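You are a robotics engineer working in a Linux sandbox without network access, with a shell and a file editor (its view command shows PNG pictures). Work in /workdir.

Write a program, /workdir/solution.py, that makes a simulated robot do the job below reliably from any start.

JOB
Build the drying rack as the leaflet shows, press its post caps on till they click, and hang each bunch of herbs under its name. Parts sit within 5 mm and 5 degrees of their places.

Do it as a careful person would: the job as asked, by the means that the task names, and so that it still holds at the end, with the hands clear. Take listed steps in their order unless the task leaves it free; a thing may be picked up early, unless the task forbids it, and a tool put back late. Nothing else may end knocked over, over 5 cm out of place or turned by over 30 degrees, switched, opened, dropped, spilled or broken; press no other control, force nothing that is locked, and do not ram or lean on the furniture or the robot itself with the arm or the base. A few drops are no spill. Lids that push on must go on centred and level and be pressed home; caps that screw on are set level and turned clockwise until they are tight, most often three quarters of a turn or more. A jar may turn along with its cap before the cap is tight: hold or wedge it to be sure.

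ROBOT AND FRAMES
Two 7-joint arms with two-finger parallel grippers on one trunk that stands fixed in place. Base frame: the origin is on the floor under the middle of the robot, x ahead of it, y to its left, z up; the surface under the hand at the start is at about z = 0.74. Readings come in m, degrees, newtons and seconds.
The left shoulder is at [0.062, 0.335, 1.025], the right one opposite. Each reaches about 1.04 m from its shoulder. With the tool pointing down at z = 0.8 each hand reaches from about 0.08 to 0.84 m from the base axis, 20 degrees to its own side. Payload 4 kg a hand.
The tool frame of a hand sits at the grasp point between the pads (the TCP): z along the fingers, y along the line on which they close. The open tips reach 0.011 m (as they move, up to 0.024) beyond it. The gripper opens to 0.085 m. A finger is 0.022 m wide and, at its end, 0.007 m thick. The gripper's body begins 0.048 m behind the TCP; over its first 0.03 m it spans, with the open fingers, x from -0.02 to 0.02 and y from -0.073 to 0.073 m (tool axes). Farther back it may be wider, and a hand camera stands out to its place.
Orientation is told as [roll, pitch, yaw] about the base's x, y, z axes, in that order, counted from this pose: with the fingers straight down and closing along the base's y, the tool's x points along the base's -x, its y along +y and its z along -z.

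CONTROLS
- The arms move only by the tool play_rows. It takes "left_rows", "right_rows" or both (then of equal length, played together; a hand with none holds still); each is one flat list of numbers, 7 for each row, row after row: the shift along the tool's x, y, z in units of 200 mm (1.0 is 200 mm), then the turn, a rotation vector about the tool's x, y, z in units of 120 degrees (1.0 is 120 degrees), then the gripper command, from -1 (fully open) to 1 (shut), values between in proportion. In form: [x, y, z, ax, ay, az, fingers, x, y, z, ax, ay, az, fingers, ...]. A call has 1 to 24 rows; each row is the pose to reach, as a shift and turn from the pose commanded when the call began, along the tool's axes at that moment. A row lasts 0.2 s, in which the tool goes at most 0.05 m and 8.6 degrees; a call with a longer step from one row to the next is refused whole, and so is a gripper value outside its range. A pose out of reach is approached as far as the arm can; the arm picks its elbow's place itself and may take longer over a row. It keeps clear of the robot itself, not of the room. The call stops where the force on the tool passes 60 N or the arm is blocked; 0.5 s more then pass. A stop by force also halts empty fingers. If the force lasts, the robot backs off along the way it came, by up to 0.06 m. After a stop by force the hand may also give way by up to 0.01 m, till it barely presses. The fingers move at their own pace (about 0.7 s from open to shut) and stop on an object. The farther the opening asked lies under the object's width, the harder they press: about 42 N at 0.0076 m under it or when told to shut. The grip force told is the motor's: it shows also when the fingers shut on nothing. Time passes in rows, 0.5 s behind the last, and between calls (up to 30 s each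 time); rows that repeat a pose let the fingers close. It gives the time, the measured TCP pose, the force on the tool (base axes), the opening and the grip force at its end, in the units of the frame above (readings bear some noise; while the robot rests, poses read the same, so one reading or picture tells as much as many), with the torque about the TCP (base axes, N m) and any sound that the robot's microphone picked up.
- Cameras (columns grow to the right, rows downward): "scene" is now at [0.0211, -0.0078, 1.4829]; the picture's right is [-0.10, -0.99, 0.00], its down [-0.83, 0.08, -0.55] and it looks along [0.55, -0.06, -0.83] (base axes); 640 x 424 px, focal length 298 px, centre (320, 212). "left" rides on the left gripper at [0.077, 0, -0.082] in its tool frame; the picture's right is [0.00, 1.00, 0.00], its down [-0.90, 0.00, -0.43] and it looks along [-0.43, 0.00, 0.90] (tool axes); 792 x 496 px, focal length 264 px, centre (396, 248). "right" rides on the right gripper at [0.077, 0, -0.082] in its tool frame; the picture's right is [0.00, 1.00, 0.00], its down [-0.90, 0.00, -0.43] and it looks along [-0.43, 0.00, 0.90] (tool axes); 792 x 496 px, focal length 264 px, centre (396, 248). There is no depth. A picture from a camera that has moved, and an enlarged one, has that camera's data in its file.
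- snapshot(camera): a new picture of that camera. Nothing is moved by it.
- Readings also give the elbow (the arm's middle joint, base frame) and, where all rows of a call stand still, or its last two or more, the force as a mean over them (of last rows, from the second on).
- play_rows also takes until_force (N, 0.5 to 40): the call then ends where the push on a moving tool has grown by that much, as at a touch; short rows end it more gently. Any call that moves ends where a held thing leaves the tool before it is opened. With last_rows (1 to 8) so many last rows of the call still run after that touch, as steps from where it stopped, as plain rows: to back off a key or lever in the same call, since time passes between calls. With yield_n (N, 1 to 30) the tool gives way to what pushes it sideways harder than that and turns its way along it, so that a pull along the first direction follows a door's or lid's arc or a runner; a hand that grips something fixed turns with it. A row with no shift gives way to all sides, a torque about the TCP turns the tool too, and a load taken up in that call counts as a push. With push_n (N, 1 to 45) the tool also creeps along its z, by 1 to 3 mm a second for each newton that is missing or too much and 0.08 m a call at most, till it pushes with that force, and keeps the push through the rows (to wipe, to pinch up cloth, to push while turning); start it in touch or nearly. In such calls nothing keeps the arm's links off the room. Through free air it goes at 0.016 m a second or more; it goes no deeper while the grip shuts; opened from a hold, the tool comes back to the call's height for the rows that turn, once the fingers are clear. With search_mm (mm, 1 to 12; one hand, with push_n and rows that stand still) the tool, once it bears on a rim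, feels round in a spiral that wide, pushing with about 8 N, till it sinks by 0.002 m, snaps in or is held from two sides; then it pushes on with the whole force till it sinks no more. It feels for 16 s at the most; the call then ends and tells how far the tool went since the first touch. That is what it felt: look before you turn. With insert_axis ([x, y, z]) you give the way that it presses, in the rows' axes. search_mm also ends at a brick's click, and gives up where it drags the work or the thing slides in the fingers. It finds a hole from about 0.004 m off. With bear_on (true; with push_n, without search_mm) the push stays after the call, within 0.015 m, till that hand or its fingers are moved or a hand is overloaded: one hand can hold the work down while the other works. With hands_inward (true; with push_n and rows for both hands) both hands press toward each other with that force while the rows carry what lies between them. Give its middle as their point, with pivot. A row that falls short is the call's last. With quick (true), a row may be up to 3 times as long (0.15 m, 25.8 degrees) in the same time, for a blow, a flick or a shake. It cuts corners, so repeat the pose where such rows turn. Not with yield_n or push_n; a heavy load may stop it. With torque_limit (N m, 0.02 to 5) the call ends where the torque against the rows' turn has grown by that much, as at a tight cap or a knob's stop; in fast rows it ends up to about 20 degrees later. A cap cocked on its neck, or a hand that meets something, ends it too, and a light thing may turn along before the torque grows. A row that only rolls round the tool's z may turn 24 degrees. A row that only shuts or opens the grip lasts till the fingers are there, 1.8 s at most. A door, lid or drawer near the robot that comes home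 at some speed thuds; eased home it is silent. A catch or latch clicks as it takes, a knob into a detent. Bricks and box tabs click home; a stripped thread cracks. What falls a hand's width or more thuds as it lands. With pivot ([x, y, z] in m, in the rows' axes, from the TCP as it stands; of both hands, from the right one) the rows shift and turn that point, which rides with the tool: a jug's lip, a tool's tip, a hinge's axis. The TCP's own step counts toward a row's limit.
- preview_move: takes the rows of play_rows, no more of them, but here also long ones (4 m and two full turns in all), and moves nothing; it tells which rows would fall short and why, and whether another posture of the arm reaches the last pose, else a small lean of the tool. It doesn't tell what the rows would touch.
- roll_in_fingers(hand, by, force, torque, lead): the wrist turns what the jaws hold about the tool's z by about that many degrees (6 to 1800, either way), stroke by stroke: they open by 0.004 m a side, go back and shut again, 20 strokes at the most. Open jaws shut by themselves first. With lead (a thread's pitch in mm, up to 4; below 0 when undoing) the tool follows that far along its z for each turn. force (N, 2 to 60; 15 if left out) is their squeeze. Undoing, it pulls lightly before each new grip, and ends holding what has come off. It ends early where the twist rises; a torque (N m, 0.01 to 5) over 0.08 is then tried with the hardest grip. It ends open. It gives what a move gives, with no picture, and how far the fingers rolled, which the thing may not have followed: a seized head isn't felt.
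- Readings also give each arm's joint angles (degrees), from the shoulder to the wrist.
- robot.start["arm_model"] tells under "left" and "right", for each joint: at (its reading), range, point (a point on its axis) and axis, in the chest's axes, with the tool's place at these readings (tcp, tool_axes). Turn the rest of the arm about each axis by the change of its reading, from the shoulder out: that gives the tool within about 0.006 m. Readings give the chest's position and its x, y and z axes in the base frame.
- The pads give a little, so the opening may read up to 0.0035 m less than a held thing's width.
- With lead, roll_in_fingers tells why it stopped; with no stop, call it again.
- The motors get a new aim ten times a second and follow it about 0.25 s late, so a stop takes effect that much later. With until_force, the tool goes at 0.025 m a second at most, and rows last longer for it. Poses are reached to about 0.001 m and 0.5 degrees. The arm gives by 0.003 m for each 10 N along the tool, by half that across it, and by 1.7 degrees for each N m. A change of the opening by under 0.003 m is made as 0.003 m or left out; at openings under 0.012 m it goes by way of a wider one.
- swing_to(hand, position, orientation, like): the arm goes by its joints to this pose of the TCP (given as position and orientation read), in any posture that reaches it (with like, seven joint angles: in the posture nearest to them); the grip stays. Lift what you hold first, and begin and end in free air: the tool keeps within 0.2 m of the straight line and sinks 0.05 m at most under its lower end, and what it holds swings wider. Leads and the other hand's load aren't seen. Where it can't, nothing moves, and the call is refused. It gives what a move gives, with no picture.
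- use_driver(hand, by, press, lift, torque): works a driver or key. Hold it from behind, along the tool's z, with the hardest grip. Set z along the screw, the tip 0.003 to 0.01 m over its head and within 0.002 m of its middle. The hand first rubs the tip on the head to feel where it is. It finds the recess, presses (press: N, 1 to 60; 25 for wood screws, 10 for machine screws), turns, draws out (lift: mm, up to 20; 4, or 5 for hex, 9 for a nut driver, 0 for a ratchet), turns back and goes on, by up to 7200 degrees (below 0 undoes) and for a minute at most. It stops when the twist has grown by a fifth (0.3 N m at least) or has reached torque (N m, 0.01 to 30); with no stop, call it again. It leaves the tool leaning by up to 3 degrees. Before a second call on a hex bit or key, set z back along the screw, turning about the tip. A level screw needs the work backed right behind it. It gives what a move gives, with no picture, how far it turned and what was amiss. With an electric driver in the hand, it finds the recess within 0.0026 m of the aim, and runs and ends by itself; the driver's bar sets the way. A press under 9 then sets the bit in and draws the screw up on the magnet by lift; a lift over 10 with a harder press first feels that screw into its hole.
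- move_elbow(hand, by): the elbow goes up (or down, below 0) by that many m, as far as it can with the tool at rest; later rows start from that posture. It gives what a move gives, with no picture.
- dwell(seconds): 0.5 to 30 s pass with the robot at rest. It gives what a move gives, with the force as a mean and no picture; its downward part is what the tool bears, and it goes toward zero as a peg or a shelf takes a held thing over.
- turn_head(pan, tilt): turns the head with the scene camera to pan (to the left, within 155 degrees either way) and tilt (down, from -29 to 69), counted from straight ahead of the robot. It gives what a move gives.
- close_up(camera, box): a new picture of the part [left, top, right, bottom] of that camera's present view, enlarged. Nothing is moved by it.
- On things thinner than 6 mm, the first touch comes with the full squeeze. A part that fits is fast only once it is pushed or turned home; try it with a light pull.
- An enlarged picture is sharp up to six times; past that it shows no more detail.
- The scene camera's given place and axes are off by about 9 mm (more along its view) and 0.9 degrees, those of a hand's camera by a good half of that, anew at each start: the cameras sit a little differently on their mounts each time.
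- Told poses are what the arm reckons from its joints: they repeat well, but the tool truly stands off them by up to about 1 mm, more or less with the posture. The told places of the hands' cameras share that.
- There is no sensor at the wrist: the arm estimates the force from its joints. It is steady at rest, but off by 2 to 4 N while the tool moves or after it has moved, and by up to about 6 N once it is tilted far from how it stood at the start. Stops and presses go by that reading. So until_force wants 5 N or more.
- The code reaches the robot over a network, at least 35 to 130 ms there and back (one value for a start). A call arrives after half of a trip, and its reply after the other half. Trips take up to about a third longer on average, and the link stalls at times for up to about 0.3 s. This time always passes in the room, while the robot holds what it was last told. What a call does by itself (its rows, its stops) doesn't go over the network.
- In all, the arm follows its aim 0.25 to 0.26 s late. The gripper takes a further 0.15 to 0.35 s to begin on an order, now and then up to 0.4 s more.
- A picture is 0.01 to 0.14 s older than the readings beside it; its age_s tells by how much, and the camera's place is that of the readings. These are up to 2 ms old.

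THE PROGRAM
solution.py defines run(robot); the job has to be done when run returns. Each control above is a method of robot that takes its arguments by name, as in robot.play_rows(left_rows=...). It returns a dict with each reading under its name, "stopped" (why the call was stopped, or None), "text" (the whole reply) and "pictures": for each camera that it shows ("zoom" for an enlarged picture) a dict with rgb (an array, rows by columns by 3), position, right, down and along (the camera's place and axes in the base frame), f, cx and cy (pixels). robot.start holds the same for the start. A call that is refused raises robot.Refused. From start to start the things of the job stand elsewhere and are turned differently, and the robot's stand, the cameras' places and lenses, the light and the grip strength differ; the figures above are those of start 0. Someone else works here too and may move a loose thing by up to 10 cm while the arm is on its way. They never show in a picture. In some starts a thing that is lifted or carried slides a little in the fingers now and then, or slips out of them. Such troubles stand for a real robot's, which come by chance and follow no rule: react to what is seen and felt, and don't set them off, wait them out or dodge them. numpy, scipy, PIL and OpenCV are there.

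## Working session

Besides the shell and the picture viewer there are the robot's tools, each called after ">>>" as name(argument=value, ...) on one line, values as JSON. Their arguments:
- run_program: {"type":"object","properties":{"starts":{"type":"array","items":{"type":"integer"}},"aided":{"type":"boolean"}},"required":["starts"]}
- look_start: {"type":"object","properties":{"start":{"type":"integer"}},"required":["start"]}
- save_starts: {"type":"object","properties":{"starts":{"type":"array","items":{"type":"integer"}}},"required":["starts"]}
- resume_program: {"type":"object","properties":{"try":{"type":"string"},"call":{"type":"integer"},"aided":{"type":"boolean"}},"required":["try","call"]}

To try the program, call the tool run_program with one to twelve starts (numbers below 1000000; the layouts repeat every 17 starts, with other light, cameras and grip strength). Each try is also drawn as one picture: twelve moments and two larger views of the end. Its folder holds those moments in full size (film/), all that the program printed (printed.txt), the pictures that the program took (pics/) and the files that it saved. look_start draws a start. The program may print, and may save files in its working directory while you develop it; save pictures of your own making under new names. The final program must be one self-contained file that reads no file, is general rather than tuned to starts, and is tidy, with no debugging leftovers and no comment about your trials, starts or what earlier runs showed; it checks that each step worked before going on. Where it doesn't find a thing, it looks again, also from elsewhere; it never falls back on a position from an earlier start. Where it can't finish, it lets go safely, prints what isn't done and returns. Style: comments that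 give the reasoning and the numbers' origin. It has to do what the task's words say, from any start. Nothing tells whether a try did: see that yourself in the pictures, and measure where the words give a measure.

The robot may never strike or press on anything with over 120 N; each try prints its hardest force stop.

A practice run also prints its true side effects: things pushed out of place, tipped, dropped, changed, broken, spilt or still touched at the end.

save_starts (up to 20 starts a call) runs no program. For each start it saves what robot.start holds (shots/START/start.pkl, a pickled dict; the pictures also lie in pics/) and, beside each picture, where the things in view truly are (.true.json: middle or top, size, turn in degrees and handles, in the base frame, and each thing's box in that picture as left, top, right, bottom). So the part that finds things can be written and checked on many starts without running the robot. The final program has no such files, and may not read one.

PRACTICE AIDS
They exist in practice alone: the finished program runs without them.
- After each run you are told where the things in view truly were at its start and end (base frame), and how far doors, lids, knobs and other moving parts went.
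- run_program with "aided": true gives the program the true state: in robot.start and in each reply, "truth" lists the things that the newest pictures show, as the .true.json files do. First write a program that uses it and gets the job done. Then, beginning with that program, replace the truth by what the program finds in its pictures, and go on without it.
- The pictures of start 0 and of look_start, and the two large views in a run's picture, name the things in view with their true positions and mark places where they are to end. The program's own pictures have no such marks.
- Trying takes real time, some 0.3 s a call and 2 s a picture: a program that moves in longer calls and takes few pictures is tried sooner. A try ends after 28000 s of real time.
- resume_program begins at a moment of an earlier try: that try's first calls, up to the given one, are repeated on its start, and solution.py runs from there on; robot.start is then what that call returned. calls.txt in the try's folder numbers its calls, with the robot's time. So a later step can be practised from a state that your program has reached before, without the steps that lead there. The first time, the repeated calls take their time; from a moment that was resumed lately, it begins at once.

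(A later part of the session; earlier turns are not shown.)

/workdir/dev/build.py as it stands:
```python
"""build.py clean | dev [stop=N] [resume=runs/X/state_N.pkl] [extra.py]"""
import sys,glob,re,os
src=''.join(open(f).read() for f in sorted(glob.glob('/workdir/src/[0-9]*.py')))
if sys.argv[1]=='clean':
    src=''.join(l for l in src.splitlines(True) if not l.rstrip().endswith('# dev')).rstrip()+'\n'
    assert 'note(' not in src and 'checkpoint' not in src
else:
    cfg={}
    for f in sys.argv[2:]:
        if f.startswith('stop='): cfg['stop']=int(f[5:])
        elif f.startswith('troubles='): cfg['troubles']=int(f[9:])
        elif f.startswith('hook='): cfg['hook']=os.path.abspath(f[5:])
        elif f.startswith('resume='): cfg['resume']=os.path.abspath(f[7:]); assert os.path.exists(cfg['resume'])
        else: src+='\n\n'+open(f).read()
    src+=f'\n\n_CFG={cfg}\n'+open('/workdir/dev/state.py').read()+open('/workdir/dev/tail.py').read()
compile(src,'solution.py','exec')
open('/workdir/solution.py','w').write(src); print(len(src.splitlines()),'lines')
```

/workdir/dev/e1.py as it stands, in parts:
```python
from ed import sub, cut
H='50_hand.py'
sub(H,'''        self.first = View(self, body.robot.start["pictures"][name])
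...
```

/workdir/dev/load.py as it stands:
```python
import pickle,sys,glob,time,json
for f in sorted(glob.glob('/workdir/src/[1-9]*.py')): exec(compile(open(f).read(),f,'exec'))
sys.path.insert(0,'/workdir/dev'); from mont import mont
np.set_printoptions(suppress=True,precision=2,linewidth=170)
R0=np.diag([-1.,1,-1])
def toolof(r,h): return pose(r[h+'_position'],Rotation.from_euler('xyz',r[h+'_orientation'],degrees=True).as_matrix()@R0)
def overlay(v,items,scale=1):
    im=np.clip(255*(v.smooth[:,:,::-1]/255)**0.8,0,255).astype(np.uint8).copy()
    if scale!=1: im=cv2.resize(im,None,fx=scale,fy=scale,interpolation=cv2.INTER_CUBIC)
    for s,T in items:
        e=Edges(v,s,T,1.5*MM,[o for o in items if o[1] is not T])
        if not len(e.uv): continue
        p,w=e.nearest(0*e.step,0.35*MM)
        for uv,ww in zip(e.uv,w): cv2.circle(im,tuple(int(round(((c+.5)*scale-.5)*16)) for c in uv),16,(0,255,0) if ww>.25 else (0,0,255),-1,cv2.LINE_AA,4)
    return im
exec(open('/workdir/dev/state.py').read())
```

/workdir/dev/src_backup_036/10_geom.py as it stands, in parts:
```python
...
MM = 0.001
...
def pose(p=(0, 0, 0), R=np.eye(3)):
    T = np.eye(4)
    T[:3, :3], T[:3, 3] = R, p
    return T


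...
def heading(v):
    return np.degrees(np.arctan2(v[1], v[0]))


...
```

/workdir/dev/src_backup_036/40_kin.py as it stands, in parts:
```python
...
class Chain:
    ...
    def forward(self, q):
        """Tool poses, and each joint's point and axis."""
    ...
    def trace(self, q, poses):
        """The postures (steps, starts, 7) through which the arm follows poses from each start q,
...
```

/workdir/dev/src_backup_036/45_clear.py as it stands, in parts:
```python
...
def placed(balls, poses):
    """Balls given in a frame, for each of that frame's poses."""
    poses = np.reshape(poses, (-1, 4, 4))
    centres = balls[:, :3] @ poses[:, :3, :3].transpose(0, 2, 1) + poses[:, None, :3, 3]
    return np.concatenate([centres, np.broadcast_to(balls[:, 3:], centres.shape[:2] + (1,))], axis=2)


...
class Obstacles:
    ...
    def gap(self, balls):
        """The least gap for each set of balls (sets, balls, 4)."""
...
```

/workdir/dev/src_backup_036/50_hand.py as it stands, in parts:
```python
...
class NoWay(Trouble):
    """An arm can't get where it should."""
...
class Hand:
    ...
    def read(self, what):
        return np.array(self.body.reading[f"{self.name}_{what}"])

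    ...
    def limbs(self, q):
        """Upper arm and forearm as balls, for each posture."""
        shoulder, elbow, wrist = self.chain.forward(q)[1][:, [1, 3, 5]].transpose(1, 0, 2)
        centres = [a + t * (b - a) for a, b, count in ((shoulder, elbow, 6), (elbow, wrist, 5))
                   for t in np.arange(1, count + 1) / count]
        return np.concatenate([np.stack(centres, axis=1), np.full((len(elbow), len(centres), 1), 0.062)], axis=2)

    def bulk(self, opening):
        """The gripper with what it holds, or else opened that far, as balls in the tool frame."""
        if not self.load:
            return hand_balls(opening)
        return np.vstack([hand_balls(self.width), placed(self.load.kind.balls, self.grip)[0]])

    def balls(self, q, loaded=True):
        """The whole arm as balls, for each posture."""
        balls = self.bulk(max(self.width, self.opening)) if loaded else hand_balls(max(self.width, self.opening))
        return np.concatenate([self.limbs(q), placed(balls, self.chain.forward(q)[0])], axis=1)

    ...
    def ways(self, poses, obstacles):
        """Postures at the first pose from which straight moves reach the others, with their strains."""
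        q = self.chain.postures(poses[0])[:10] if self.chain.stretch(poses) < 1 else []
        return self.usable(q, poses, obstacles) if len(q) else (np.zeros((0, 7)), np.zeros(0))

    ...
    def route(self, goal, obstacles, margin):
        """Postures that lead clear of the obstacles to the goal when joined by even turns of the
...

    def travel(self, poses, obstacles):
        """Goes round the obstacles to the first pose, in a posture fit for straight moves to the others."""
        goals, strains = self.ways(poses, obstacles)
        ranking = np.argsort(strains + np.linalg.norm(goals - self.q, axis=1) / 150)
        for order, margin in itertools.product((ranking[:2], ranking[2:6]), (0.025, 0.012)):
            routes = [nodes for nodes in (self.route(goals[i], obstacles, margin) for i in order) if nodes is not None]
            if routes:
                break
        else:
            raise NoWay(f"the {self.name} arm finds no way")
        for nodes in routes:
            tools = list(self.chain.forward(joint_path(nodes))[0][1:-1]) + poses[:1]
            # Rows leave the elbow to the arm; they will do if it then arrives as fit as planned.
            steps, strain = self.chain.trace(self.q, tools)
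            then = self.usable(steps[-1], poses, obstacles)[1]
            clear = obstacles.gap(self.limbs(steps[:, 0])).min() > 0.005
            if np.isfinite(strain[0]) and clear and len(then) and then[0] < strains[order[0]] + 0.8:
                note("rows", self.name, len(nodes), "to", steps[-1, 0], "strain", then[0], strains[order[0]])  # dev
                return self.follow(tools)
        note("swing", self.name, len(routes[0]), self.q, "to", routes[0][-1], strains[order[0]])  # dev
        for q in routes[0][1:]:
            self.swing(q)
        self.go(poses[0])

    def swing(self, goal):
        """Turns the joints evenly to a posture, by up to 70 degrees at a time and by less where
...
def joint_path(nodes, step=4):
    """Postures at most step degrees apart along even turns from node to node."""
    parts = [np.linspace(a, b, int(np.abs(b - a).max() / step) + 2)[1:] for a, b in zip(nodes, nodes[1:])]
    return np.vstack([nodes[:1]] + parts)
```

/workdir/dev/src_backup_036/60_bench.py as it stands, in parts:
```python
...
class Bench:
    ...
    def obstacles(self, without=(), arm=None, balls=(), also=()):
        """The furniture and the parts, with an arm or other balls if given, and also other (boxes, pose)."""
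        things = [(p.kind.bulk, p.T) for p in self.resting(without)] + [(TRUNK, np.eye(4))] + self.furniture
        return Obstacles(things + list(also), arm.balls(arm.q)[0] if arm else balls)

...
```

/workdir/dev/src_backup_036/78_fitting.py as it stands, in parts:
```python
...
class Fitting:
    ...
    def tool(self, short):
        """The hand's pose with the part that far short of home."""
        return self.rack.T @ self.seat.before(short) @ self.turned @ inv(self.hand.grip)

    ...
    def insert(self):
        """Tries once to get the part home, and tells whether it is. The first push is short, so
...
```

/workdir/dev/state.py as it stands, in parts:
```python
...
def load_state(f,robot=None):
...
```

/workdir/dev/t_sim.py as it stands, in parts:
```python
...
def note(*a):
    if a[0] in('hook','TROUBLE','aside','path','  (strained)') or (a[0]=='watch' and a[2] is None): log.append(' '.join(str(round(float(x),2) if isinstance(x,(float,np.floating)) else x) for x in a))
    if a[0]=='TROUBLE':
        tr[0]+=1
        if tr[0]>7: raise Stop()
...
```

```bash
cd /workdir; cat src/78_fitting.py; cat src/60_bench.py
```

```text
# ---------------------------------------------------------------- putting a part into its seat

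Match = namedtuple("Match", "part rack eye score")  # guesses that were fitted together
# The pads fix a part's place across them; along them it may have turned and slid.
SLIPS = ([turn(Y, angle) for angle in (0, 5, -5, 10, -10, 15, -15, 20, -20)]
         + [pose(6 * MM * way) for way in (-X, -Z, X, Z)])


class Fitting:
    """A held part on its way into its seat, turned one of the ways that it fits.

    The rack slides on the table at about 4 N, less than the arm can feel, and a part may turn in
    the fingers. So every step is judged from pictures that show the part and the rack together,
    in which the cameras' errors cancel. watcher is the other hand's camera, looking on from the side."""

    def __init__(self, rack, hand, seat, turned):
        self.rack, self.hand, self.seat, self.turned, self.part = rack, hand, seat, turned, hand.load
        self.tips = apply(inv(seat.before(seat.depth) @ turned), seat.joints)  # where the part meets the rack
        self.watcher, self.drift = None, None  # drift corrects the watcher's place in its present posture
        self.first_grip, self.random = hand.grip, np.random.default_rng(0)

    @property
    def way(self):
        return self.rack.T[:3, :3] @ self.seat.way

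    def tool(self, short):
        """The hand's pose with the part that far short of home."""
        return self.rack.T @ self.seat.before(short) @ self.turned @ inv(self.hand.grip)

    def course(self):
        return [self.rack.T @ T @ self.turned @ inv(self.hand.grip) for T in self.seat.course()]

    def offsets(self, short=0.0):
        """From each tip to where it belongs with the part that far short of home."""
        return apply(self.tool(short) @ self.hand.grip, self.tips) - apply(self.hand.tool @ self.hand.grip, self.tips)

    @property
    def short(self):
        return np.max(self.offsets() @ self.way)

    def clear(self):
        """Whether the hand stays off the rack and the other parts with the grip as it is."""
        balls = placed(hand_balls(self.hand.width + 6 * MM), straight(self.course(), 0.01))
        return self.rack.bench.obstacles().gap(balls).min() > 0

    def ease(self):
        """What it costs the arm to go this way in; infinite if it can't."""
        return self.hand.ease(self.course(), self.rack.bench.obstacles()) if self.clear() else np.inf

    # ---- measuring

    def views(self, T):
        """Both cameras' views of the joints and of the part at T."""
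        pads = apply(T @ inv(self.hand.grip), 0.015 * Z)
        centres = np.vstack([apply(self.rack.T, self.seat.joints), apply(T, self.tips), pads])
        points = (centres[:, None] + 0.04 * np.vstack([np.eye(3), -np.eye(3)])).reshape(-1, 3)
        return [camera.look(points) for camera in (self.hand.camera, self.watcher) if camera]

    def joint(self, T, mm):
        """The guess for the rack. Its parts have play, so only those at the joint count."""
        return self.rack.guess(T, mm, self.seat.hosts, self.seat.joints)

    def eye(self, drift, mm=0.3):
        """The guess for the watcher's drift: within that many mm of this, or of none."""
        return Guess(None, np.eye(4) if drift is None else drift, spread(mm, 0.15 * mm), np.eye(4))

    def measure(self, mm, pushed=0.0):
        """Finds the grip and the rack anew. The rack's place is known to some mm, unless it has
        been pushed along. Edges have false rests, so the fit starts over from whatever may have
        happened, and a new result counts if it is clearly better."""
        hand, others = self.hand, self.rack.shapes_besides(self.seat.hosts)
        joints = self.seat.joints  # dev
        views = self.views(hand.tool @ hand.grip)
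        was, pads = hand.tool @ hand.grip, hand.tool @ shift(z=0.015)
        drifting, shifts = (1.0, 20) if self.drift is None else (0.3, 10)
        roll = 4.0 if self.part.kind is BUNCH else 0.7  # its round neck rolls between the pads

        def fitted(held, rack, eye, slid=0.8, turned=1.0):
            part = Guess(self.part.kind.shape, held, spread((slid, 0.6, slid), (roll, turned, 0.7)), pads)
            fit([part, rack], [copy.copy(view) for view in views], others, {self.watcher: eye})
            return Match(part, rack, eye, part.score + rack.score - np.sum((eye.T[:3, 3] / (3 * MM)) ** 2))

        def better(new, old):
            return new.score > old.score + 1 + 0.1 * abs(old.score)

        best = fitted(was, self.joint(self.rack.T, mm), self.eye(self.drift, drifting))
        for moved in np.arange(0, pushed + 4 * MM, 5 * MM):
            other = fitted(was, self.joint(pose(moved * self.way) @ self.rack.T, 4.0), self.eye(self.drift, drifting))
            best = other if better(other.rack, best.rack) else best
        for _ in range(3):
            for slip in SLIPS:
                slipped = pads @ slip @ inv(pads) @ was
                other = fitted(slipped, self.joint(best.rack.T, mm), self.eye(best.eye.T), 2.0, 2.5)
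                best = other if better(other.part, best.part) and other.score > best.score else best
            if not self.watcher or self.short < self.seat.depth + 2 * MM:
                break
            # The two arms may disagree by some mm. One camera then matches only the part and the
            # other only the rack, till the rack and the watcher are shifted together.
            unshifted = best
            for move in self.random.normal(scale=2.5 * MM, size=(shifts, 3)):
                drift = pose(move @ views[1].T[:3, :3]) @ best.eye.T
                other = fitted(best.part.T, self.joint(pose(move) @ best.rack.T, 1.5), self.eye(drift, 1.0))
                best = other if other.score > best.score + 3 else best
            if best.score < unshifted.score + 8:
                break
            note("shifted", unshifted.score, best.score)  # dev
        part, rack, eye, _ = fitted(best.part.T, self.joint(best.rack.T, 1.0), self.eye(best.eye.T))
        note("measure", len(views), part.share, rack.share, rack.shown, untwist(inv(pads) @ part.T @ inv(was) @ pads) / spread(1, 1),  # dev
             untwist(inv(self.rack.T @ pose(joints.mean(0))) @ rack.T @ pose(joints.mean(0))) / spread(1, 1), untwist(eye.T)[:3] / MM)  # dev
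        show(views, [part, rack], others, self.watcher, eye)  # dev
        if part.share < 0.42:
            raise Trouble(f"the {self.part.kind.name} can't be made out in the fingers")
        hand.grip, self.drift = inv(hand.tool) @ part.T, eye.T
        if rack.share > 0.35:
            self.rack.stands_at(rack.T)
        elif rack.shown > 15 or self.short < self.seat.depth + 0.025:  # further off, the joint may be out of view
            raise Astray("the rack is not where it stood")

    # ---- moving

    def hone(self, short):
        self.hand.hone(self.tool(short), apply(self.hand.grip, self.tips))

    def aim(self):
        """Brings the part to 4 mm before the joint, in line with it."""
        depth = self.seat.depth
        self.measure(2.0)
        for gap in (0.012, 0.004, 0.004):
            if not self.clear() or apart(self.first_grip, self.hand.grip)[1] > 25:
                raise Trouble(f"the {self.part.kind.name} sits too askew in the fingers")
            self.hone(depth + gap)
            self.measure(0.7)
            note("aim", gap / MM, self.offsets(depth + gap).ravel() / MM)  # dev
            if np.linalg.norm(self.offsets(depth + gap), axis=1).max() < 1 * MM:
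                break
        self.hone(depth + 0.004)

    def push(self, short):
        """Pushes on till the part is that far short of home. A stop after some progress may be
        mere friction. The long way down the posts goes faster."""
        for _ in range(5):
            before = self.short
            far = before - short > 0.06
            move = self.offsets(short + 0.01 * far).mean(0) @ self.way * self.way
            stopped = self.hand.feel(move, 7, 5 * MM if far else 1.5 * MM)
            if (not stopped and not far) or before - self.short < 2.5 * MM:
                break
        note("pushed", short / MM, self.short / MM, self.hand.read("wrist_force"))  # dev

    def reach(self, short, slack):
        """Pushes and looks till the part is within slack of that far from home, and tells whether
        it got there. Pushing 2 mm further takes up the play of the posts, where there is a stop to meet."""
        for _ in range(3):
            before = self.short
            self.push(short - 2 * MM * (not self.seat.drop))
            self.measure(0.7, pushed=(before - self.short) * (self.way[2] > -0.5))
            note("reach", short / MM, self.short / MM, self.offsets().ravel() / MM)  # dev
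            if self.short < short + slack:
                return True
            if self.short > min(before - 1 * MM, self.seat.depth - 2 * MM):
                break
        return False

    def insert(self):
        """Tries once to get the part home, and tells whether it is. The first push is short, so
        that a miss shifts the rack by less than a centimetre."""
        self.aim()
        entered = self.reach(self.seat.depth - self.seat.entry, 3 * MM)
        if not entered and self.part.kind is POST:  # its foot has 0.4 mm of room, finer than one camera can tell
            self.hand.grope(self.way)
            self.measure(1.5)
            note("groped", self.short / MM, self.offsets().ravel() / MM)  # dev
            entered = self.short < self.seat.depth - 5 * MM
        return entered and (self.short < self.seat.slack or self.reach(0, self.seat.slack))

    def withdraw(self, move):
        """Draws the part straight back by as much as this move goes back."""
        self.hand.go(pose(min(0, move @ self.way) * self.way) @ self.hand.tool, 0.006)

    def complete(self):
        """Gets the part home and lets it go. After a miss it is drawn back to 15 mm before the joint.
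        A hand that gives up goes back as far as it came, since its measures can't be trusted then."""
        hand, start = self.hand, self.hand.tool
        try:
            for _ in range(4):
                if self.insert():
                    break
                self.withdraw(self.offsets(self.seat.depth + 0.015).mean(0))
            else:
                raise Trouble(f"{self.seat.name} won't go home")
        except Trouble:
            if not hand.emptied:
                self.withdraw((start - hand.tool)[:3, 3])
            raise
        if self.part.kind is BUNCH:
            hand.go(shift(z=-self.seat.drop) @ hand.tool, 0.004)
        hand.let_go()

    def holds(self):
        """Whether the part has stayed in its seat without the hand."""
        views = self.views(self.rack.T @ self.seat.T @ self.turned)
        return self.rack.holds(self.part, self.seat, views, {self.watcher: self.eye(self.drift)})


# ---------------------------------------------------------------- the table and what lies on it

# The robot's own trunk with its deck, and the mast that carries its head.
TRUNK = np.array([[(-0.2, -0.42, 0), (0.13, 0.42, 0.89)], [(-0.1, -0.08, 0), (0.08, 0.08, 1.6)]])


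class Part:
    """One part of the kit at the pose T. Once it is built in, seat is its pose in the rack's frame."""

    def __init__(self, kind, T):
        self.kind, self.T, self.seat = kind, T, None
        self.colour = None    # of a bunch's flowers, or of each of the rail's labels
        self.tried = []       # the hands and grips by which it has been taken where it lies
        self.fittings = 0     # how often it has been offered to the rack in its present grip
        self.balked = []      # the hands that have failed to build it in
        self.checked = False  # for the base: whether its front has been told from its back
        self.clicked = False  # for a cap: whether it has been heard to snap on

    @property
    def middle(self):
        return apply(self.T, self.kind.middle)


class Bench:
    """What is known of the table and the parts."""

    def __init__(self, body):
        self.body, self.parts, self.level = body, [], TABLE
        self.plan = self.top = None  # a grid over the table, and the cells where its top is open
        self.reserved = []           # the room that each seat of the rack will take, as (boxes, pose)
        self.furniture = []          # as (boxes, pose) too
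        self.last_seen = None        # where the part lost last had been

    def lose(self, part):
        self.parts.remove(part)
        self.last_seen = part.middle

    def of(self, kind):
        return [p for p in self.parts if p.kind is kind]

    def resting(self, without=()):
        held = [hand.load for hand in self.body.hands]
        return [p for p in self.parts if p not in held and p not in without]

    def loose(self):
        """The parts that lie on the table, waiting to be built in."""
        return [p for p in self.resting() if p.kind is not BASE and not p.seat]

    def shapes(self, without=()):
        return [(p.kind.shape, p.T) for p in self.resting(without)]

    def carried(self):
        return [(hand.load.kind.shape, hand.tool @ hand.grip) for hand in self.body.hands if hand.load]

    def obstacles(self, without=(), arm=None, balls=(), also=()):
        """The furniture and the parts, with an arm or other balls if given, and also other (boxes, pose)."""
        things = [(p.kind.bulk, p.T) for p in self.resting(without)] + [(TRUNK, np.eye(4))] + self.furniture
        return Obstacles(things + list(also), arm.balls(arm.q)[0] if arm else balls)

    def near(self, kind, T, margin):
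        """The loose parts within a margin of where a kind of part would lie at T."""
        outline = self.plan.outline(kind, T, margin)
        return [p for p in self.loose() if (self.covered([p], 0) & outline).any()]

    def covered(self, parts, margin):
        mask = np.zeros(self.plan.shape, bool)
        for part in parts:
            mask |= self.plan.outline(part.kind, part.T, margin)
        return mask

    def bare(self, views, plan):
        """The cells in wide stretches (50 cm2) of bare table."""
        mask = colours(views, plan.points(self.level), of="things").reshape(plan.shape) < 0.3
        patches = label(binary_opening(mask, iterations=2))[0]
        mask = (patches > 0) & (np.bincount(patches.ravel())[patches] * plan.cell ** 2 > 0.005)
        if not mask.any():
            raise Trouble("no table is in view")
        return mask

    def sketch(self, view):
        """Takes the table's corners from a view of the head camera. Until the parts are known,
        all that lies on it counts as 50 mm high, and its back as taken by the leaflet."""
        plan = Plan((0.15, -1.0), (1.4, 1.0), 5 * MM)
        lo, hi = np.percentile(plan.point(np.argwhere(self.bare([view], plan))), (0.3, 99.7), axis=0)
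        self.plan = Plan(lo - 0.04, hi + 0.04, 3 * MM)
        self.furniture = [(np.array([[(lo[0], -2, 0), (2, 2, self.level + 0.05)], [(hi[0], -2, 0), (2, 2, 2)],
                                     [(lo[0] + 0.4, -2, 0), (2, (lo[1] + hi[1]) / 2, self.level + 0.26)]]), np.eye(4))]
        return lo, hi

    def furnish(self, views):
        """Takes the open table top from the hands' views. What ends it short of the wall is the
        leaflet, which becomes a row of boxes. It is 0.31 m tall and leans back by over 30 degrees."""
        plan = self.plan
        seen = self.bare(views, plan) | self.covered(self.parts, 5 * MM)
        taken = binary_opening(hull(seen) & ~seen, np.ones((15, 15)))  # patches over 45 mm wide
        self.top = hull(seen) & (np.cumsum(taken, axis=0) == 0)
        ends = np.where(self.top, np.arange(plan.shape[0])[:, None], 0).max(0)
        front, wall = plan.point(np.argwhere(self.top).min(0))[0], plan.point((ends.max(), 0))[0]
        # The finger tips have to come close to the table, so its box ends 8 mm lower.
        table = [(front, -2, 0), (2, 2, self.level - 8 * MM)]
        self.furniture = [(np.array([table, [(wall, -2, 0), (2, 2, 2)]]), np.eye(4))]
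        for i, strip in enumerate(np.array_split(np.flatnonzero(self.top.sum(0) > 0.3 / plan.cell), 48)):
            (x, y0, _), (_, y1, _) = plan.point([(ends[strip].min(), strip[0]), (0, strip[-1] + 1)])
            if x < wall - 0.03:  # the first reaches on over the next table, which has a leaflet too
                box = [(0, y0 if i else -2, 0), (0.2, y1, 0.33)]
                self.furniture.append((np.array([box]), shift(x, 0, self.level) @ turn(Y, 28)))

    def things(self, views):
        """A map of how surely something lies on each cell, apart from the rack."""
        standing = [(p.kind.shape, p.T) for p in self.resting() if p.seat is not None]
        things = colours(views, self.plan.points(self.level + 0.01), standing, "things").reshape(self.plan.shape)
        return np.where(self.top, np.nan_to_num(things, nan=0.3), np.nan).astype(np.float32)

    def missing(self):
        return [kind for kind in KINDS if len(self.of(kind)) < kind.count]

    def search(self, views, tumbled=False):
        """Looks in these views for the parts that are missing; tumbled ones may lie on any side."""
        things = self.things(views)
        for kind in self.missing():
            things[self.covered(self.resting(), 4 * MM)] = 0.3
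            rests, count = kind.rests if tumbled else kind.rests[:1], kind.count - len(self.of(kind))
            for T in spot(kind, rests, views, self.plan, things, self.level, self.shapes(), count):
                part = Part(kind, T)
                part.colour = flowers(T, views) if kind is BUNCH else labels(T, views) if kind is RAIL else None
                self.parts.append(part)

    def calibrate(self, views, parts, mm):
        """Fits parts and cameras together. A hand's camera may only turn about its TCP, since it is
        already set on the pads."""
        cameras = {v.camera: Guess(None, np.eye(4), spread(0.3, 0.25), inv(v.camera.on_tool)) for v in views}
        guesses = [lying(p.kind, p.T, mm, mm / 3, 1.5) for p in parts]
        fit(guesses, views, self.shapes(parts), cameras)
        for camera, guess in cameras.items():
            camera.mount = camera.mount @ guess.T
            note("camera", camera.name, untwist(camera.mount) / spread(1, 1), np.array([g.share for g in guesses]))  # dev
        for part, guess in zip(parts, guesses):
            part.T = guess.T
        self.level = np.median([apply(p.T, p.kind.corners)[:, 2].min() for p in parts])

    def take_stock(self, views):
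        """Finds the kit in the hands' first views, and by it their cameras' places."""
        for hand in self.body.hands:
            hand.camera.correct(calibrate_on_pads(hand.camera, views), views)
        for view in views:
            tones(view)
        for camera, change in reconcile(views, self.plan.points(self.level + 8 * MM)[::3]).items():
            camera.correct(change, views)
            note("rough", camera.name, untwist(camera.mount) / spread(1, 1))  # dev
        self.top = hull(self.bare(views, self.plan))
        things = self.things(views)
        rough = []
        for kind in (BASE, SCREEN):
            rest = kind.rests[0]
            poses = [place @ rest for place in candidates(kind, rest, self.plan, things, self.level, 4)]
            rough += [Part(kind, T) for T in sorted(poses, key=lambda T: -likeness(kind, T, views))[:kind.count]]
        if not rough:
            raise Trouble("no kit is in view")
        self.calibrate(views, rough, 3.0)
        self.search(views)
        self.calibrate(views, [p for p in self.parts if p.kind.length > 0.2] or rough, 1.0)

    def confirm(self, part, views, felt=False):
        """Fits a lying part anew in close views, and tells whether it is still there. A right pose
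        finds over half of its edges. More are wanted where glare takes its colour, and of a long
        part, whose sides also match when it has moved along them, unless the fingers have felt it."""
        kind, others = part.kind, self.shapes([part])
        place = shift(*part.middle[:2], self.level) @ turn(Z, kind.lie(part.T)[1])
        poses, long = look_alikes(kind, place, kind.rests), kind.length > 0.2
        along = part.T[:3, np.ptp(kind.corners, axis=0).argmax()]
        slid = [pose(distance * along) @ part.T for distance in np.linspace(-0.1, 0.1, 21)] if long else []

        def improved(old, tries):
            note("others", old[1].score, np.array(sorted(t[1].score for t in tries)[:-6:-1]))  # dev
            better = [t for t in tries if t[1].score > old[1].score + 2 + 0.03 * old[1].shown]
            return max(better or [old], key=lambda t: t[1].score)

        score, guess = settle(kind, part.T, views, others, 2.0)
        # A post matches well even end for end, so its look-alikes are always tried.
        if guess.share < 0.5 or not felt and (guess.share < (0.85 if long else 0.7) or kind is POST):
            score, guess = improved((score, guess), [settle(kind, T, views, others, 2.0) for T in poses + slid])
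        if guess.share < (0.5 if felt else 0.62):
            score, guess = improved((score, guess), settle_aslant(kind, [part.T] + poses, views, others))
        note("confirm", part.kind.name, score, guess.share, guess.shown, untwist(inv(part.T) @ guess.T) / spread(1, 1))  # dev
        doubtful = not felt and (long or score <= LIKELY)
        there = guess.share > (0.62 if doubtful else 0.45) and (score > LIKELY or guess.shown > 30)
        if there:
            part.T = guess.T
        return there
```

```bash
cd /workdir; cat dev/replay.py | head -40; cat > /tmp/t1.py <<'E'
import sys
exec(open('/workdir/dev/replay.py').read())
B=load_state('runs/037_start134/state_570.pkl'); b=B.bench
h=B.hands[1]
def note(*a): print(*a)
ob=b.obstacles(arm=h.other)
print('gap now',ob.gap(h.balls(h.q)), 'unloaded',ob.gap(h.balls(h.q,False)), 'limbs', ob.gap(h.limbs(h.q)))
print('rack',B.rack.T[:3,3],heading(B.rack.T[:,0]))
for name,d in (('-z tool',-h.tool[:3,2]),('up',Z),('front',-B.rack.T[:3,1])):
    poses=[pose(d*s)@h.tool for s in np.arange(0,0.11,0.01)]
    steps,strain=h.chain.trace(h.q,poses)
    print(name,strain,np.round(ob.gap(h.balls(steps[:,0]))*1000,1))
print(h.q)
for T in h.parks:
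    g,s=h.ways([T],ob); print(len(g),s)
    for q in g[:3]: print(q, h.route(q,ob,0.025), h.route(q,ob,0.012))
E
python3 /tmp/t1.py
```

```text
exec(open('/workdir/dev/load.py').read())
import os
def note(*a): print(*[round(float(x),2) if isinstance(x,(float,np.floating)) else x for x in a],flush=True)
class End(Exception): pass
def load_run(d):
    start,L=pickle.load(open(d+'/log.pkl','rb'))
    for k,p in start['pictures'].items(): p['rgb']=cv2.imread(f'{d}/pics/000_{k}.png')[:,:,::-1]
    files=[f for f in sorted(glob.glob(d+'/pics/*.png'),key=lambda f:(int(f.split('/')[-1].split('_')[0]),f)) if '/000_' not in f]; i=0
    for n,kw,r in L:
        for p in r.get('pictures',{}).values(): p['file']=files[i]; i+=1
    return start,L
class Replay:
    class Refused(Exception): pass
    def __init__(s,d): s.start,s.L=load_run(d); s.i=0
    def __getattr__(s,name):
        def f(**kw):
            if s.i>=len(s.L): raise End('log ends')
            n,k,r=s.L[s.i]; s.i+=1
            if n!=name: raise End(f'call {s.i}: {name} but log has {n}')
            if 'refused' in r: raise s.Refused(r['refused'])
            r=dict(r); r['pictures']={a:dict(p,rgb=cv2.imread(p['file'])[:,:,::-1]) for a,p in r['pictures'].items()}
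            return r
        return f
def all_views(d):
    """every picture of a run as a View, with the body's state at that moment"""
    R=Replay(d); body=Body(R); out=[]
    for n,kw,r in R.L:
        if 'refused' in r: R.i+=1; continue
        if n in('snapshot','close_up'):
            cam=body.scene if kw['camera']=='scene' else body.hands[kw['camera']=='right'].camera
            rep=body.call(n); p=list(rep['pictures'].values())[0]
            if cam.hand: cam.hand.tool=camera_pose(p)@inv(cam.told)
            v=View(cam,p,np.eye(4),cam.blocked()); v.tool=cam.hand.tool if cam.hand else None; v.width=cam.hand.width if cam.hand else None; v.call=R.i; out.append(v)
        else: body.call(n)
    return body,out
def pictures_of(d):
    """call number -> picture (with rgb), also for resumed runs"""
    start,L=pickle.load(open(d+'/log.pkl','rb'))
    files=sorted(glob.glob(d+'/pics/*.png'),key=lambda f:(int(f.split('/')[-1].split('_')[0]),f)); n=sum(len(r.get('pictures',{})) for _,_,r in L); files=files[len(files)-n:]
    base=int(open(d+'/printed.txt').read().split("'base': ")[1].split(',')[0].split('}')[0]) if "'base'" in open(d+'/printed.txt').read() else 0
gap now [0.] unloaded [0.] limbs [0.]
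rack [0.52 0.04 0.74] -94.52367089612268
-z tool [3.28] [  1.1  -2.7  -6.6 -10.4 -14.3 -18.3 -23.  -29.  -34.1 -38.1 -40. ]
up [2.] [1.1 1.5 2.  2.6 3.4 4.3 5.3 6.5 7.7 8.1 7.1]
front [3.29] [  1.1  -2.6  -6.4 -10.2 -14.  -17.8 -23.7 -30.1 -35.9 -40.7 -43.5]
[  72.1   60.9  -16.2   90.3   98.1  101.5 -149.5]
10 [0.   0.02 0.06 0.13 0.16 0.22 0.34 0.34 0.38 0.42]
[-37.69   1.76  -1.35  98.48   0.04  79.75  -8.66] None None
[-18.5    1.28  18.46  99.03  -0.42  79.75  -7.96] None None
[-4.76  1.02 32.58 99.39 -0.56 79.75 -7.55] None None
10 [0.03 0.09 0.11 0.22 0.28 0.32 0.59 0.63 0.77 1.79]
[-65.41  10.71  23.91  81.62  -4.32  88.57   9.07] None None
[-53.46  11.68  39.57  82.    -7.41  88.95  12.59] None None
[-116.73   14.9   -43.61   79.87   10.22   89.23   -6.03] None None
```

```bash
cd /workdir; cat > /tmp/t1.py <<'E'
import sys
exec(open('/workdir/dev/replay.py').read())
np.set_printoptions(precision=3,suppress=True,linewidth=200)
B=load_state('runs/037_start134/state_570.pkl'); b=B.bench
h=B.hands[1]
ob=b.obstacles(arm=h.other)
L=h.limbs(h.q)[0]
print(np.c_[L,[ob.gap(l[None,None])[0] for l in L]])
back=np.array([h.q,[53.73,43.67,-16.34,112.42,48.39,69.14,-96.95],[20.5,31.5,-6.4,114.2,6,34.6,-20.5]])
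p=joint_path(back); T=h.chain.forward(p)[0][:,:3,3]
print(np.c_[np.linalg.norm(T-T[0],axis=1),ob.gap(h.limbs(p)),ob.gap(placed(h.bulk(h.width),h.chain.forward(p)[0]))][:20])
for T in h.parks[:1]:
    g,s=h.ways([T],ob)
    for m in (0.012,0.008,0.006,0.004,0.002): print(m,[None if r is None else len(r) for r in (h.route(q,ob,m) for q in g[:6])])
E
python3 /tmp/t1.py; cat src/40_kin.py | sed -n 1,115p
```

```text
[[ 0.084 -0.274  1.059  0.062  0.04 ]
 [ 0.103 -0.215  1.094  0.062  0.04 ]
 [ 0.122 -0.157  1.128  0.062  0.026]
 [ 0.14  -0.099  1.162  0.062  0.001]
 [ 0.159 -0.041  1.197  0.062  0.017]
 [ 0.178  0.017  1.231  0.062  0.036]
 [ 0.169  0.051  1.178  0.062  0.027]
 [ 0.16   0.084  1.126  0.062  0.018]
 [ 0.151  0.117  1.073  0.062  0.018]
 [ 0.142  0.15   1.02   0.062  0.032]
 [ 0.133  0.183  0.968  0.062  0.016]]
[[0.    0.001 0.017]
 [0.027 0.007 0.008]
 [0.053 0.012 0.007]
 [0.079 0.018 0.014]
 [0.105 0.024 0.014]
 [0.13  0.029 0.019]
 [0.155 0.035 0.02 ]
 [0.179 0.04  0.017]
 [0.203 0.04  0.018]
 [0.225 0.04  0.015]
 [0.247 0.04  0.018]
 [0.268 0.04  0.035]
 [0.288 0.04  0.04 ]
 [0.307 0.04  0.04 ]
 [0.324 0.04  0.04 ]
 [0.332 0.04  0.04 ]
 [0.338 0.04  0.04 ]
 [0.344 0.04  0.04 ]
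 [0.348 0.04  0.04 ]
 [0.352 0.04  0.04 ]]
0.012 [None, None, None, None, None, None]
0.008 [None, None, None, None, None, None]
0.006 [None, None, None, None, None, None]
0.004 [None, None, None, None, None, None]
0.002 [3, 3, None, None, None, None]
# ---------------------------------------------------------------- kinematics

class Chain:
    """One arm's joints, from robot.start["arm_model"]. Joint angles are in degrees, and all
    methods work on many postures at once."""

    def __init__(self, model, chest):
        self.rest = np.array(model["at"])
        self.low, self.high = np.array(model["range"]).T
        self.points = apply(chest, model["point"])
        self.axes = unit(np.array(model["axis"]) @ chest[:3, :3].T)
        self.tool = chest @ pose(model["tcp"], Rotation.from_matrix(np.array(model["tool_axes"]).T).as_matrix())
        self.cross = np.array([np.cross(np.eye(3), a) for a in self.axes])
        self.shoulder, self.wrist = self.points[1], apply(inv(self.tool), self.points[5])
        self.span = np.linalg.norm(np.diff(self.points[[1, 3, 5]], axis=0), axis=1).sum()

    def forward(self, q):
        """Tool poses, and each joint's point and axis."""
        q = np.radians(np.atleast_2d(q) - self.rest)
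        R, t = np.tile(np.eye(3), (len(q), 1, 1)), np.zeros((len(q), 3))
        points, axes = np.zeros((2, len(q), 7, 3))
        for j, K in enumerate(self.cross):
            points[:, j], axes[:, j] = R @ self.points[j] + t, R @ self.axes[j]
            R = R @ (np.eye(3) + np.sin(q[:, j, None, None]) * K + (1 - np.cos(q[:, j, None, None])) * (K @ K))
            t = points[:, j] - R @ self.points[j]
        T = np.tile(np.eye(4), (len(q), 1, 1))
        T[:, :3, :3], T[:, :3, 3] = R @ self.tool[:3, :3], R @ self.tool[:3, 3] + t
        return T, points, axes

    def solve(self, targets, q, steps=12):
        """Damped least squares from the postures q. Returns postures, and which of them arrive."""
        q = np.array(np.atleast_2d(q), float)
        targets = np.broadcast_to(targets, (len(q), 4, 4))
        lever = np.r_[1, 1, 1, 0.3, 0.3, 0.3]  # a turn counts at the hand's length
        for step in range(steps + 1):
            T, points, axes = self.forward(q)
            spin = Rotation.from_matrix(targets[:, :3, :3] @ T[:, :3, :3].transpose(0, 2, 1)).as_rotvec()
            error = np.hstack([targets[:, :3, 3] - T[:, :3, 3], spin]) * lever
            size = np.linalg.norm(error, axis=1)
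            if step == steps or size.max() < 0.2 * MM:
                return q, size < 1 * MM
            J = np.concatenate([np.cross(axes, T[:, None, :3, 3] - points), axes], axis=2) * lever
            damping = (1e-4 + 0.1 * size ** 2)[:, None, None] * np.eye(6)
            q += np.degrees(J @ np.linalg.solve(J.transpose(0, 2, 1) @ J + damping, error[..., None]))[..., 0]

    def strain(self, q):
        """How awkward postures are: near a joint's stop, arm stretched, wrist straight, or elbow
        low or turned in. Infinite within 4 degrees of a stop or 15 of a straight elbow."""
        q = np.atleast_2d(q)
        room = np.minimum(q - self.low, self.high - q)
        elbow = self.forward(q)[1][:, 3]
        cost = np.sum(np.maximum(0, 1 - room / (30, 30, 30, 20, 30, 25, 25)) ** 2, axis=1) * 3
        cost += np.maximum(0, 1 - q[:, 3] / 45) ** 2 * 6 + np.maximum(0, 1 - np.abs(q[:, 5]) / 25) ** 2
        cost += ((self.shoulder[2] + 0.42 - elbow[:, 2]) / 0.35) ** 2 + (q[:, 2] / 130) ** 2
        cost += (np.maximum(0, 0.2 - elbow[:, 1] * np.sign(self.shoulder[1])) / 0.2) ** 2
        return np.where((room.min(1) > 4) & (q[:, 3] > 15), cost, np.inf)

    def stretch(self, poses):
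        """The share of the arm's length that the furthest of these poses takes."""
        return np.linalg.norm(np.array([apply(T, self.wrist) for T in poses]) - self.shoulder, axis=1).max() / self.span

    def postures(self, target):
        """Different postures that reach a pose, the easiest first."""
        limits = (-70, 10, -60, 40, -150, -100, -170), (70, 80, 60, 120, 150, 100, 170)
        q, arrived = self.solve(target, np.random.default_rng(0).uniform(*limits, (60, 7)), 20)
        q = wrap(q)
        cost = np.where(arrived, self.strain(q), np.inf)
        kept = []
        for i in np.argsort(cost)[:np.isfinite(cost).sum()]:
            if all(np.abs(q[i] - k).max() > 12 for k in kept):
                kept.append(q[i])
        return np.array(kept).reshape(-1, 7)

    def trace(self, q, poses):
        """The postures (steps, starts, 7) through which the arm follows poses from each start q,
        and the greatest strain on each way. The arm moves its joints as little as it can."""
        steps, fine = [np.atleast_2d(q)], True
        for T in poses:
            q, arrived = self.solve(T, steps[-1], 5)
            fine &= arrived & (np.abs(q - steps[-1]).max(1) < 25)
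            steps.append(q)
        steps = np.array(steps[1:])
        return steps, np.where(fine, self.strain(steps.reshape(-1, 7)).reshape(len(steps), -1).max(0), np.inf)


def stride(A, B, step, degrees):
    """How many steps of this length and turn lie between two poses."""
    distance, angle = apart(A, B)
    return max(distance / step, angle / degrees)


def straight(poses, step=0.03, degrees=6):
    """Poses close together along the straight moves from each of these to the next."""
    filled = [poses[0]]
    for A, B in zip(poses, poses[1:]):
        count = int(stride(A, B, step, degrees)) + 1
        filled += [between(A, B, (i + 1) / count) for i in range(count)]
    return filled


def paced(poses, step, degrees):
    """Rows along poses, none longer than these steps, speeding up and slowing down over two
    rows. Each list is for one call, and repeats its last row so that the arm settles."""
    way = np.cumsum([0] + [stride(A, B, step, degrees) + 1e-9 for A, B in zip(poses, poses[1:])])
    calls = int(way[-1] / 20) + 1
    for part in range(calls):
        length = way[-1] / calls
        count = int(np.ceil(length)) + (2 if length > 2 else 1 if length > 0.3 else 0)
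        speeds = np.minimum(np.minimum(np.arange(count) + 1, count - np.arange(count)), 3)
        marks = np.interp(length * (part + np.cumsum(speeds) / speeds.sum()), way, np.arange(len(poses)))
        index = np.minimum(marks.astype(int), len(poses) - 2)
        rows = [between(poses[i], poses[i + 1], mark - i) for i, mark in zip(index, marks)]
        yield rows + rows[-1:]
```

```bash
cd /workdir; cat > /tmp/e.py <<'E'
import sys
sys.path.insert(0,'/workdir/dev'); from ed import sub, cut
sub('50_hand.py','''    def travel(self, poses, obstacles):
        """Goes round the obstacles to the first pose, in a posture fit for straight moves to the others."""
''','''    def ease_out(self, obstacles):
        """Swings a little way out of a tight spot, with no part of the arm coming closer to anything
        than it is now or than 12 mm. Tells whether it was in one and has gained room."""
        gaps = obstacles.gap(self.balls(self.q)[0][:, None])
        near = self.q + np.random.default_rng(0).normal(scale=6, size=(600, 7))
        room = np.where(np.isfinite(self.chain.strain(near)), obstacles.gap(self.balls(near)), -1)
        for i in np.argsort(-room)[:60]:
            if gaps.min() < 0.015 and room[i] > gaps.min() + 5 * MM:
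                path = self.balls(joint_path(np.array([self.q, near[i]]), 1))
                if all((obstacles.gap(balls[:, None]) > np.minimum(gaps - 1 * MM, 0.012)).all() for balls in path):
                    note("ease out", self.name, gaps.min(), room[i])  # dev
                    self.swing(near[i])
                    return True
        return False

    def travel(self, poses, obstacles, tries=3):
        """Goes round the obstacles to the first pose, in a posture fit for straight moves to the others."""
''')
sub('50_hand.py','''        else:
            raise NoWay(f"the {self.name} arm finds no way")
''','''        else:
            if len(goals) and tries > 1 and self.ease_out(obstacles):
                return self.travel(poses, obstacles, tries - 1)
            raise NoWay(f"the {self.name} arm finds no way")
''')
E
python3 /tmp/e.py; python3 dev/build.py dev troubles=12; sed -i "s/if a\[0\] in('hook',/if a[0] in('ease out','hook',/" dev/t_sim.py; time python3 dev/t_sim.py runs/037_start134/state_570.pkl
```

```text
2824 lines
Still running in the background as job /tmp/bash_jobs.1000/023e7d118cf0 (pid 15560).
```

```bash
cd /workdir; kill -- -$(cat /tmp/bash_jobs.1000/023e7d118cf0/pid); cat > /tmp/t1.py <<'E'
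import sys
exec(open('/workdir/dev/replay.py').read())
np.set_printoptions(precision=3,suppress=True,linewidth=200)
B=load_state('runs/037_start134/state_570.pkl'); b=B.bench
h=B.hands[1]
ob=b.obstacles(arm=h.other)
t=time.time()
gaps = ob.gap(h.balls(h.q)[0][:, None]); print(np.sort(gaps)[:12])
for sc in (3,4,6,8):
  near = h.q + np.random.default_rng(0).normal(scale=sc, size=(600, 7))
  room = np.where(np.isfinite(h.chain.strain(near)), ob.gap(h.balls(near)), -1)
  res=[]
  for i in np.argsort(-room)[:12]:
    path = h.balls(joint_path(np.array([h.q, near[i]]), 1))
    res.append((room[i],min((ob.gap(balls[:, None]) - np.minimum(gaps - 1 * MM, 0.012)).min() for balls in path)))
  print(sc,np.array(res).T)
print(time.time()-t)
E
timeout 100 python3 /tmp/t1.py
```

```text
[0.001 0.016 0.017 0.017 0.017 0.018 0.018 0.018 0.018 0.019 0.019 0.019]
3 [[ 0.02   0.017  0.017  0.014  0.013  0.013  0.013  0.013  0.013  0.012  0.012  0.011]
 [ 0.001  0.001  0.     0.001  0.001  0.001  0.001  0.001  0.001 -0.     0.001  0.001]]
4 [[ 0.023  0.022  0.017  0.017  0.016  0.015  0.015  0.015  0.015  0.014  0.014  0.014]
 [ 0.001  0.001  0.001  0.001 -0.     0.001 -0.006 -0.018  0.001  0.001  0.001  0.   ]]
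6 [[ 0.04   0.031  0.029  0.027  0.025  0.024  0.023  0.023  0.021  0.019  0.018  0.018]
 [-0.028  0.001 -0.028 -0.028  0.001  0.001 -0.028 -0.007 -0.003  0.001 -0.018  0.001]]
8 [[ 0.04   0.04   0.04   0.04   0.04   0.031  0.029  0.027  0.026  0.024  0.022  0.022]
 [-0.028 -0.028 -0.028 -0.028 -0.028 -0.007  0.001  0.001  0.001 -0.028 -0.003  0.001]]
0.5051243305206299
```

```bash
cd /workdir; sed 's/^    if a\[0\]==.TROUBLE.:/    if os.environ.get("V"): print(round(time.time()-t0),*a,flush=True)\n    if a[0]=="TROUBLE":/' dev/t_sim.py > /tmp/ts.py && cp /tmp/ts.py dev/t_sim.py; V=1 timeout 120 python3 dev/t_sim.py runs/037_start134/state_570.pkl 2>&1 | cut -c1-200 | head -40
```

```text
63 aside bunch 201 21.524260545020944 [ 0.4  -0.11  0.75]
68 ease out right 0.0013214529510467837 0.03087152670324697
68 swing right 3 [  59.75   61.64  -33.18   97.05   85.09  104.79 -154.92] to [   9.46   34.88  -29.9   114.55   29.55   37.   -138.49] 0.11375155866798332
69 fill the bunch for peg 2 right 20.27844011549424 [ 0.4  -0.11  0.75]
69 rows right 2 to [ -27.85   41.04  -51.51  117.01   15.47   33.63 -107.17] strain 0.2949502432232868 0.2759004753760605
69 took bunch 12.0 26.9 [-0.5 -2.4  0.1]
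69 swing right 3 [ -20.36   42.8   -47.12  118.27   16.32   27.71 -110.78] to [  59.16   46.9   -33.88  100.66   92.12   90.21 -141.53] 0.6179951094832189
69 rows left 2 to [-17.44   3.74  23.85 131.67 -64.43  79.65 -44.98] strain 0.3676741962608396 0.28314489818080785
70 watch 22 [ 0.82  0.57 -0.02]
70 aim 12.0 [-0.  0. -0.]
70 pushed 12.0 11.999999929512546 [-0.5 -2.4  0.1]
70 reach 12.0 11.999999929512546 [11.96 -0.95 -0.01]
70 pushed 0.0 -7.048759286219808e-08 [-0.5 -2.4  0.1]
70 reach 0.0 -7.048759286219808e-08 [-0.  0. -0.]
72 aside bunch 4 4.719772613248912 [ 0.53 -0.33  0.75]
72 rows left 2 to [-15.27   1.23  21.83  99.09  -0.46  79.77  -7.84] strain 0.02819889135555802 0.02032695257269177
72 rows right 4 to [-22.3   54.64 -45.7   73.84  39.26  67.29 -54.26] strain 0.4676507683522744 0.2544269181885431
72 took bunch 12.0 26.9 [-0.5 -2.4  0.1]
72 rows right 2 to [-31.89  56.89 -62.83  96.66  56.35  64.83  13.12] strain 0.5715627509605746 0.21264372493250672
73 fill the bunch for peg 3 right 2.90696648448427 [ 0.53 -0.33  0.75]
73 rows right 2 to [ -2.25  63.78 -49.98  67.76  54.73  97.65  13.34] strain 0.7319393325969298 0.4077735619801222
73 took bunch 12.0 26.9 [-0.5 -2.4  0.1]
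74 rows right 4 to [  49.97   41.85  -42.41  106.39   88.71   86.76 -139.19] strain 0.34622815430915393 0.2886566115574746
74 rows left 2 to [ -16.3    36.51   27.5   123.28  -68.85  102.8  -108.79] strain 0.6611497593204189 0.044090152011638704
74 watch 19 [ 0.7   0.69 -0.19]
74 aim 12.0 [-0. -0. -0.]
74 pushed 12.0 11.99999987735233 [-0.5 -2.4  0.1]
74 reach 12.0 11.99999987735233 [11.96 -0.95 -0.01]
74 pushed 0.0 -1.2264766969424064e-07 [-0.5 -2.4  0.1]
74 reach 0.0 -1.2264766969424064e-07 [-0. -0. -0.]
74 fill the bunch for peg 4 right 3.0556968868468926 [ 0.43 -0.29  0.75]
74 rows left 2 to [-17.02   1.26  20.02  99.04  -0.44  79.77  -7.89] strain 0.023721646035143734 0.02032695257269177
75 rows right 4 to [-18.05  63.91 -52.25  69.93  33.46  93.97 -31.43] strain 0.6634165615899936 0.3094724303004435
75 took bunch 12.0 26.9 [-0.5 -2.4  0.1]
75 rows right 4 to [  48.56   36.66  -40.27  113.01   86.23   81.77 -141.21] strain 0.21408177526830435 0.15674417058188128
75 rows left 2 to [ -14.44   34.21   22.64  127.58  -72.56   97.31 -108.85] strain 0.2595626271042667 0.06399348406428383
75 watch 19 [ 0.7   0.69 -0.19]
75 aim 12.0 [-0. -0. -0.]
75 pushed 12.0 11.999999854938256 [-0.5 -2.4  0.1]
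75 reach 12.0 11.999999854938256 [11.96 -0.95 -0.01]
```

```bash
cd /workdir; V=1 timeout 300 python3 dev/t_sim.py runs/037_start134/state_569.pkl 2>&1 | cut -c1-160 | grep -vE 'rows|pushed|reach|aim|took|watch' | head -40
```

```text
5 aside bunch 16 5.524260545020944 [ 0.4  -0.11  0.75]
10 ease out right 0.0013214529510467837 0.03087152670324697
10 swing right 3 [  59.75   61.64  -33.18   97.05   85.09  104.79 -154.92] to [   9.46   34.88  -29.9   114.55   29.55   37.   -138.49] 0.11375155866798332
11 fill the bunch for peg 2 right 4.27844011549424 [ 0.4  -0.11  0.75]
12 swing right 3 [ -20.36   42.8   -47.12  118.27   16.32   27.71 -110.78] to [  59.16   46.9   -33.88  100.66   92.12   90.21 -141.53] 0.6179951094832189
14 aside bunch 4 4.719772613248912 [ 0.53 -0.33  0.75]
15 fill the bunch for peg 3 right 2.90696648448427 [ 0.53 -0.33  0.75]
16 fill the bunch for peg 4 right 3.0556968868468926 [ 0.43 -0.29  0.75]
93 TROUBLE no hand can get at the bunch for peg 5
167 TROUBLE no hand can get at the bunch for peg 5
242 TROUBLE no hand can get at the bunch for peg 5
```

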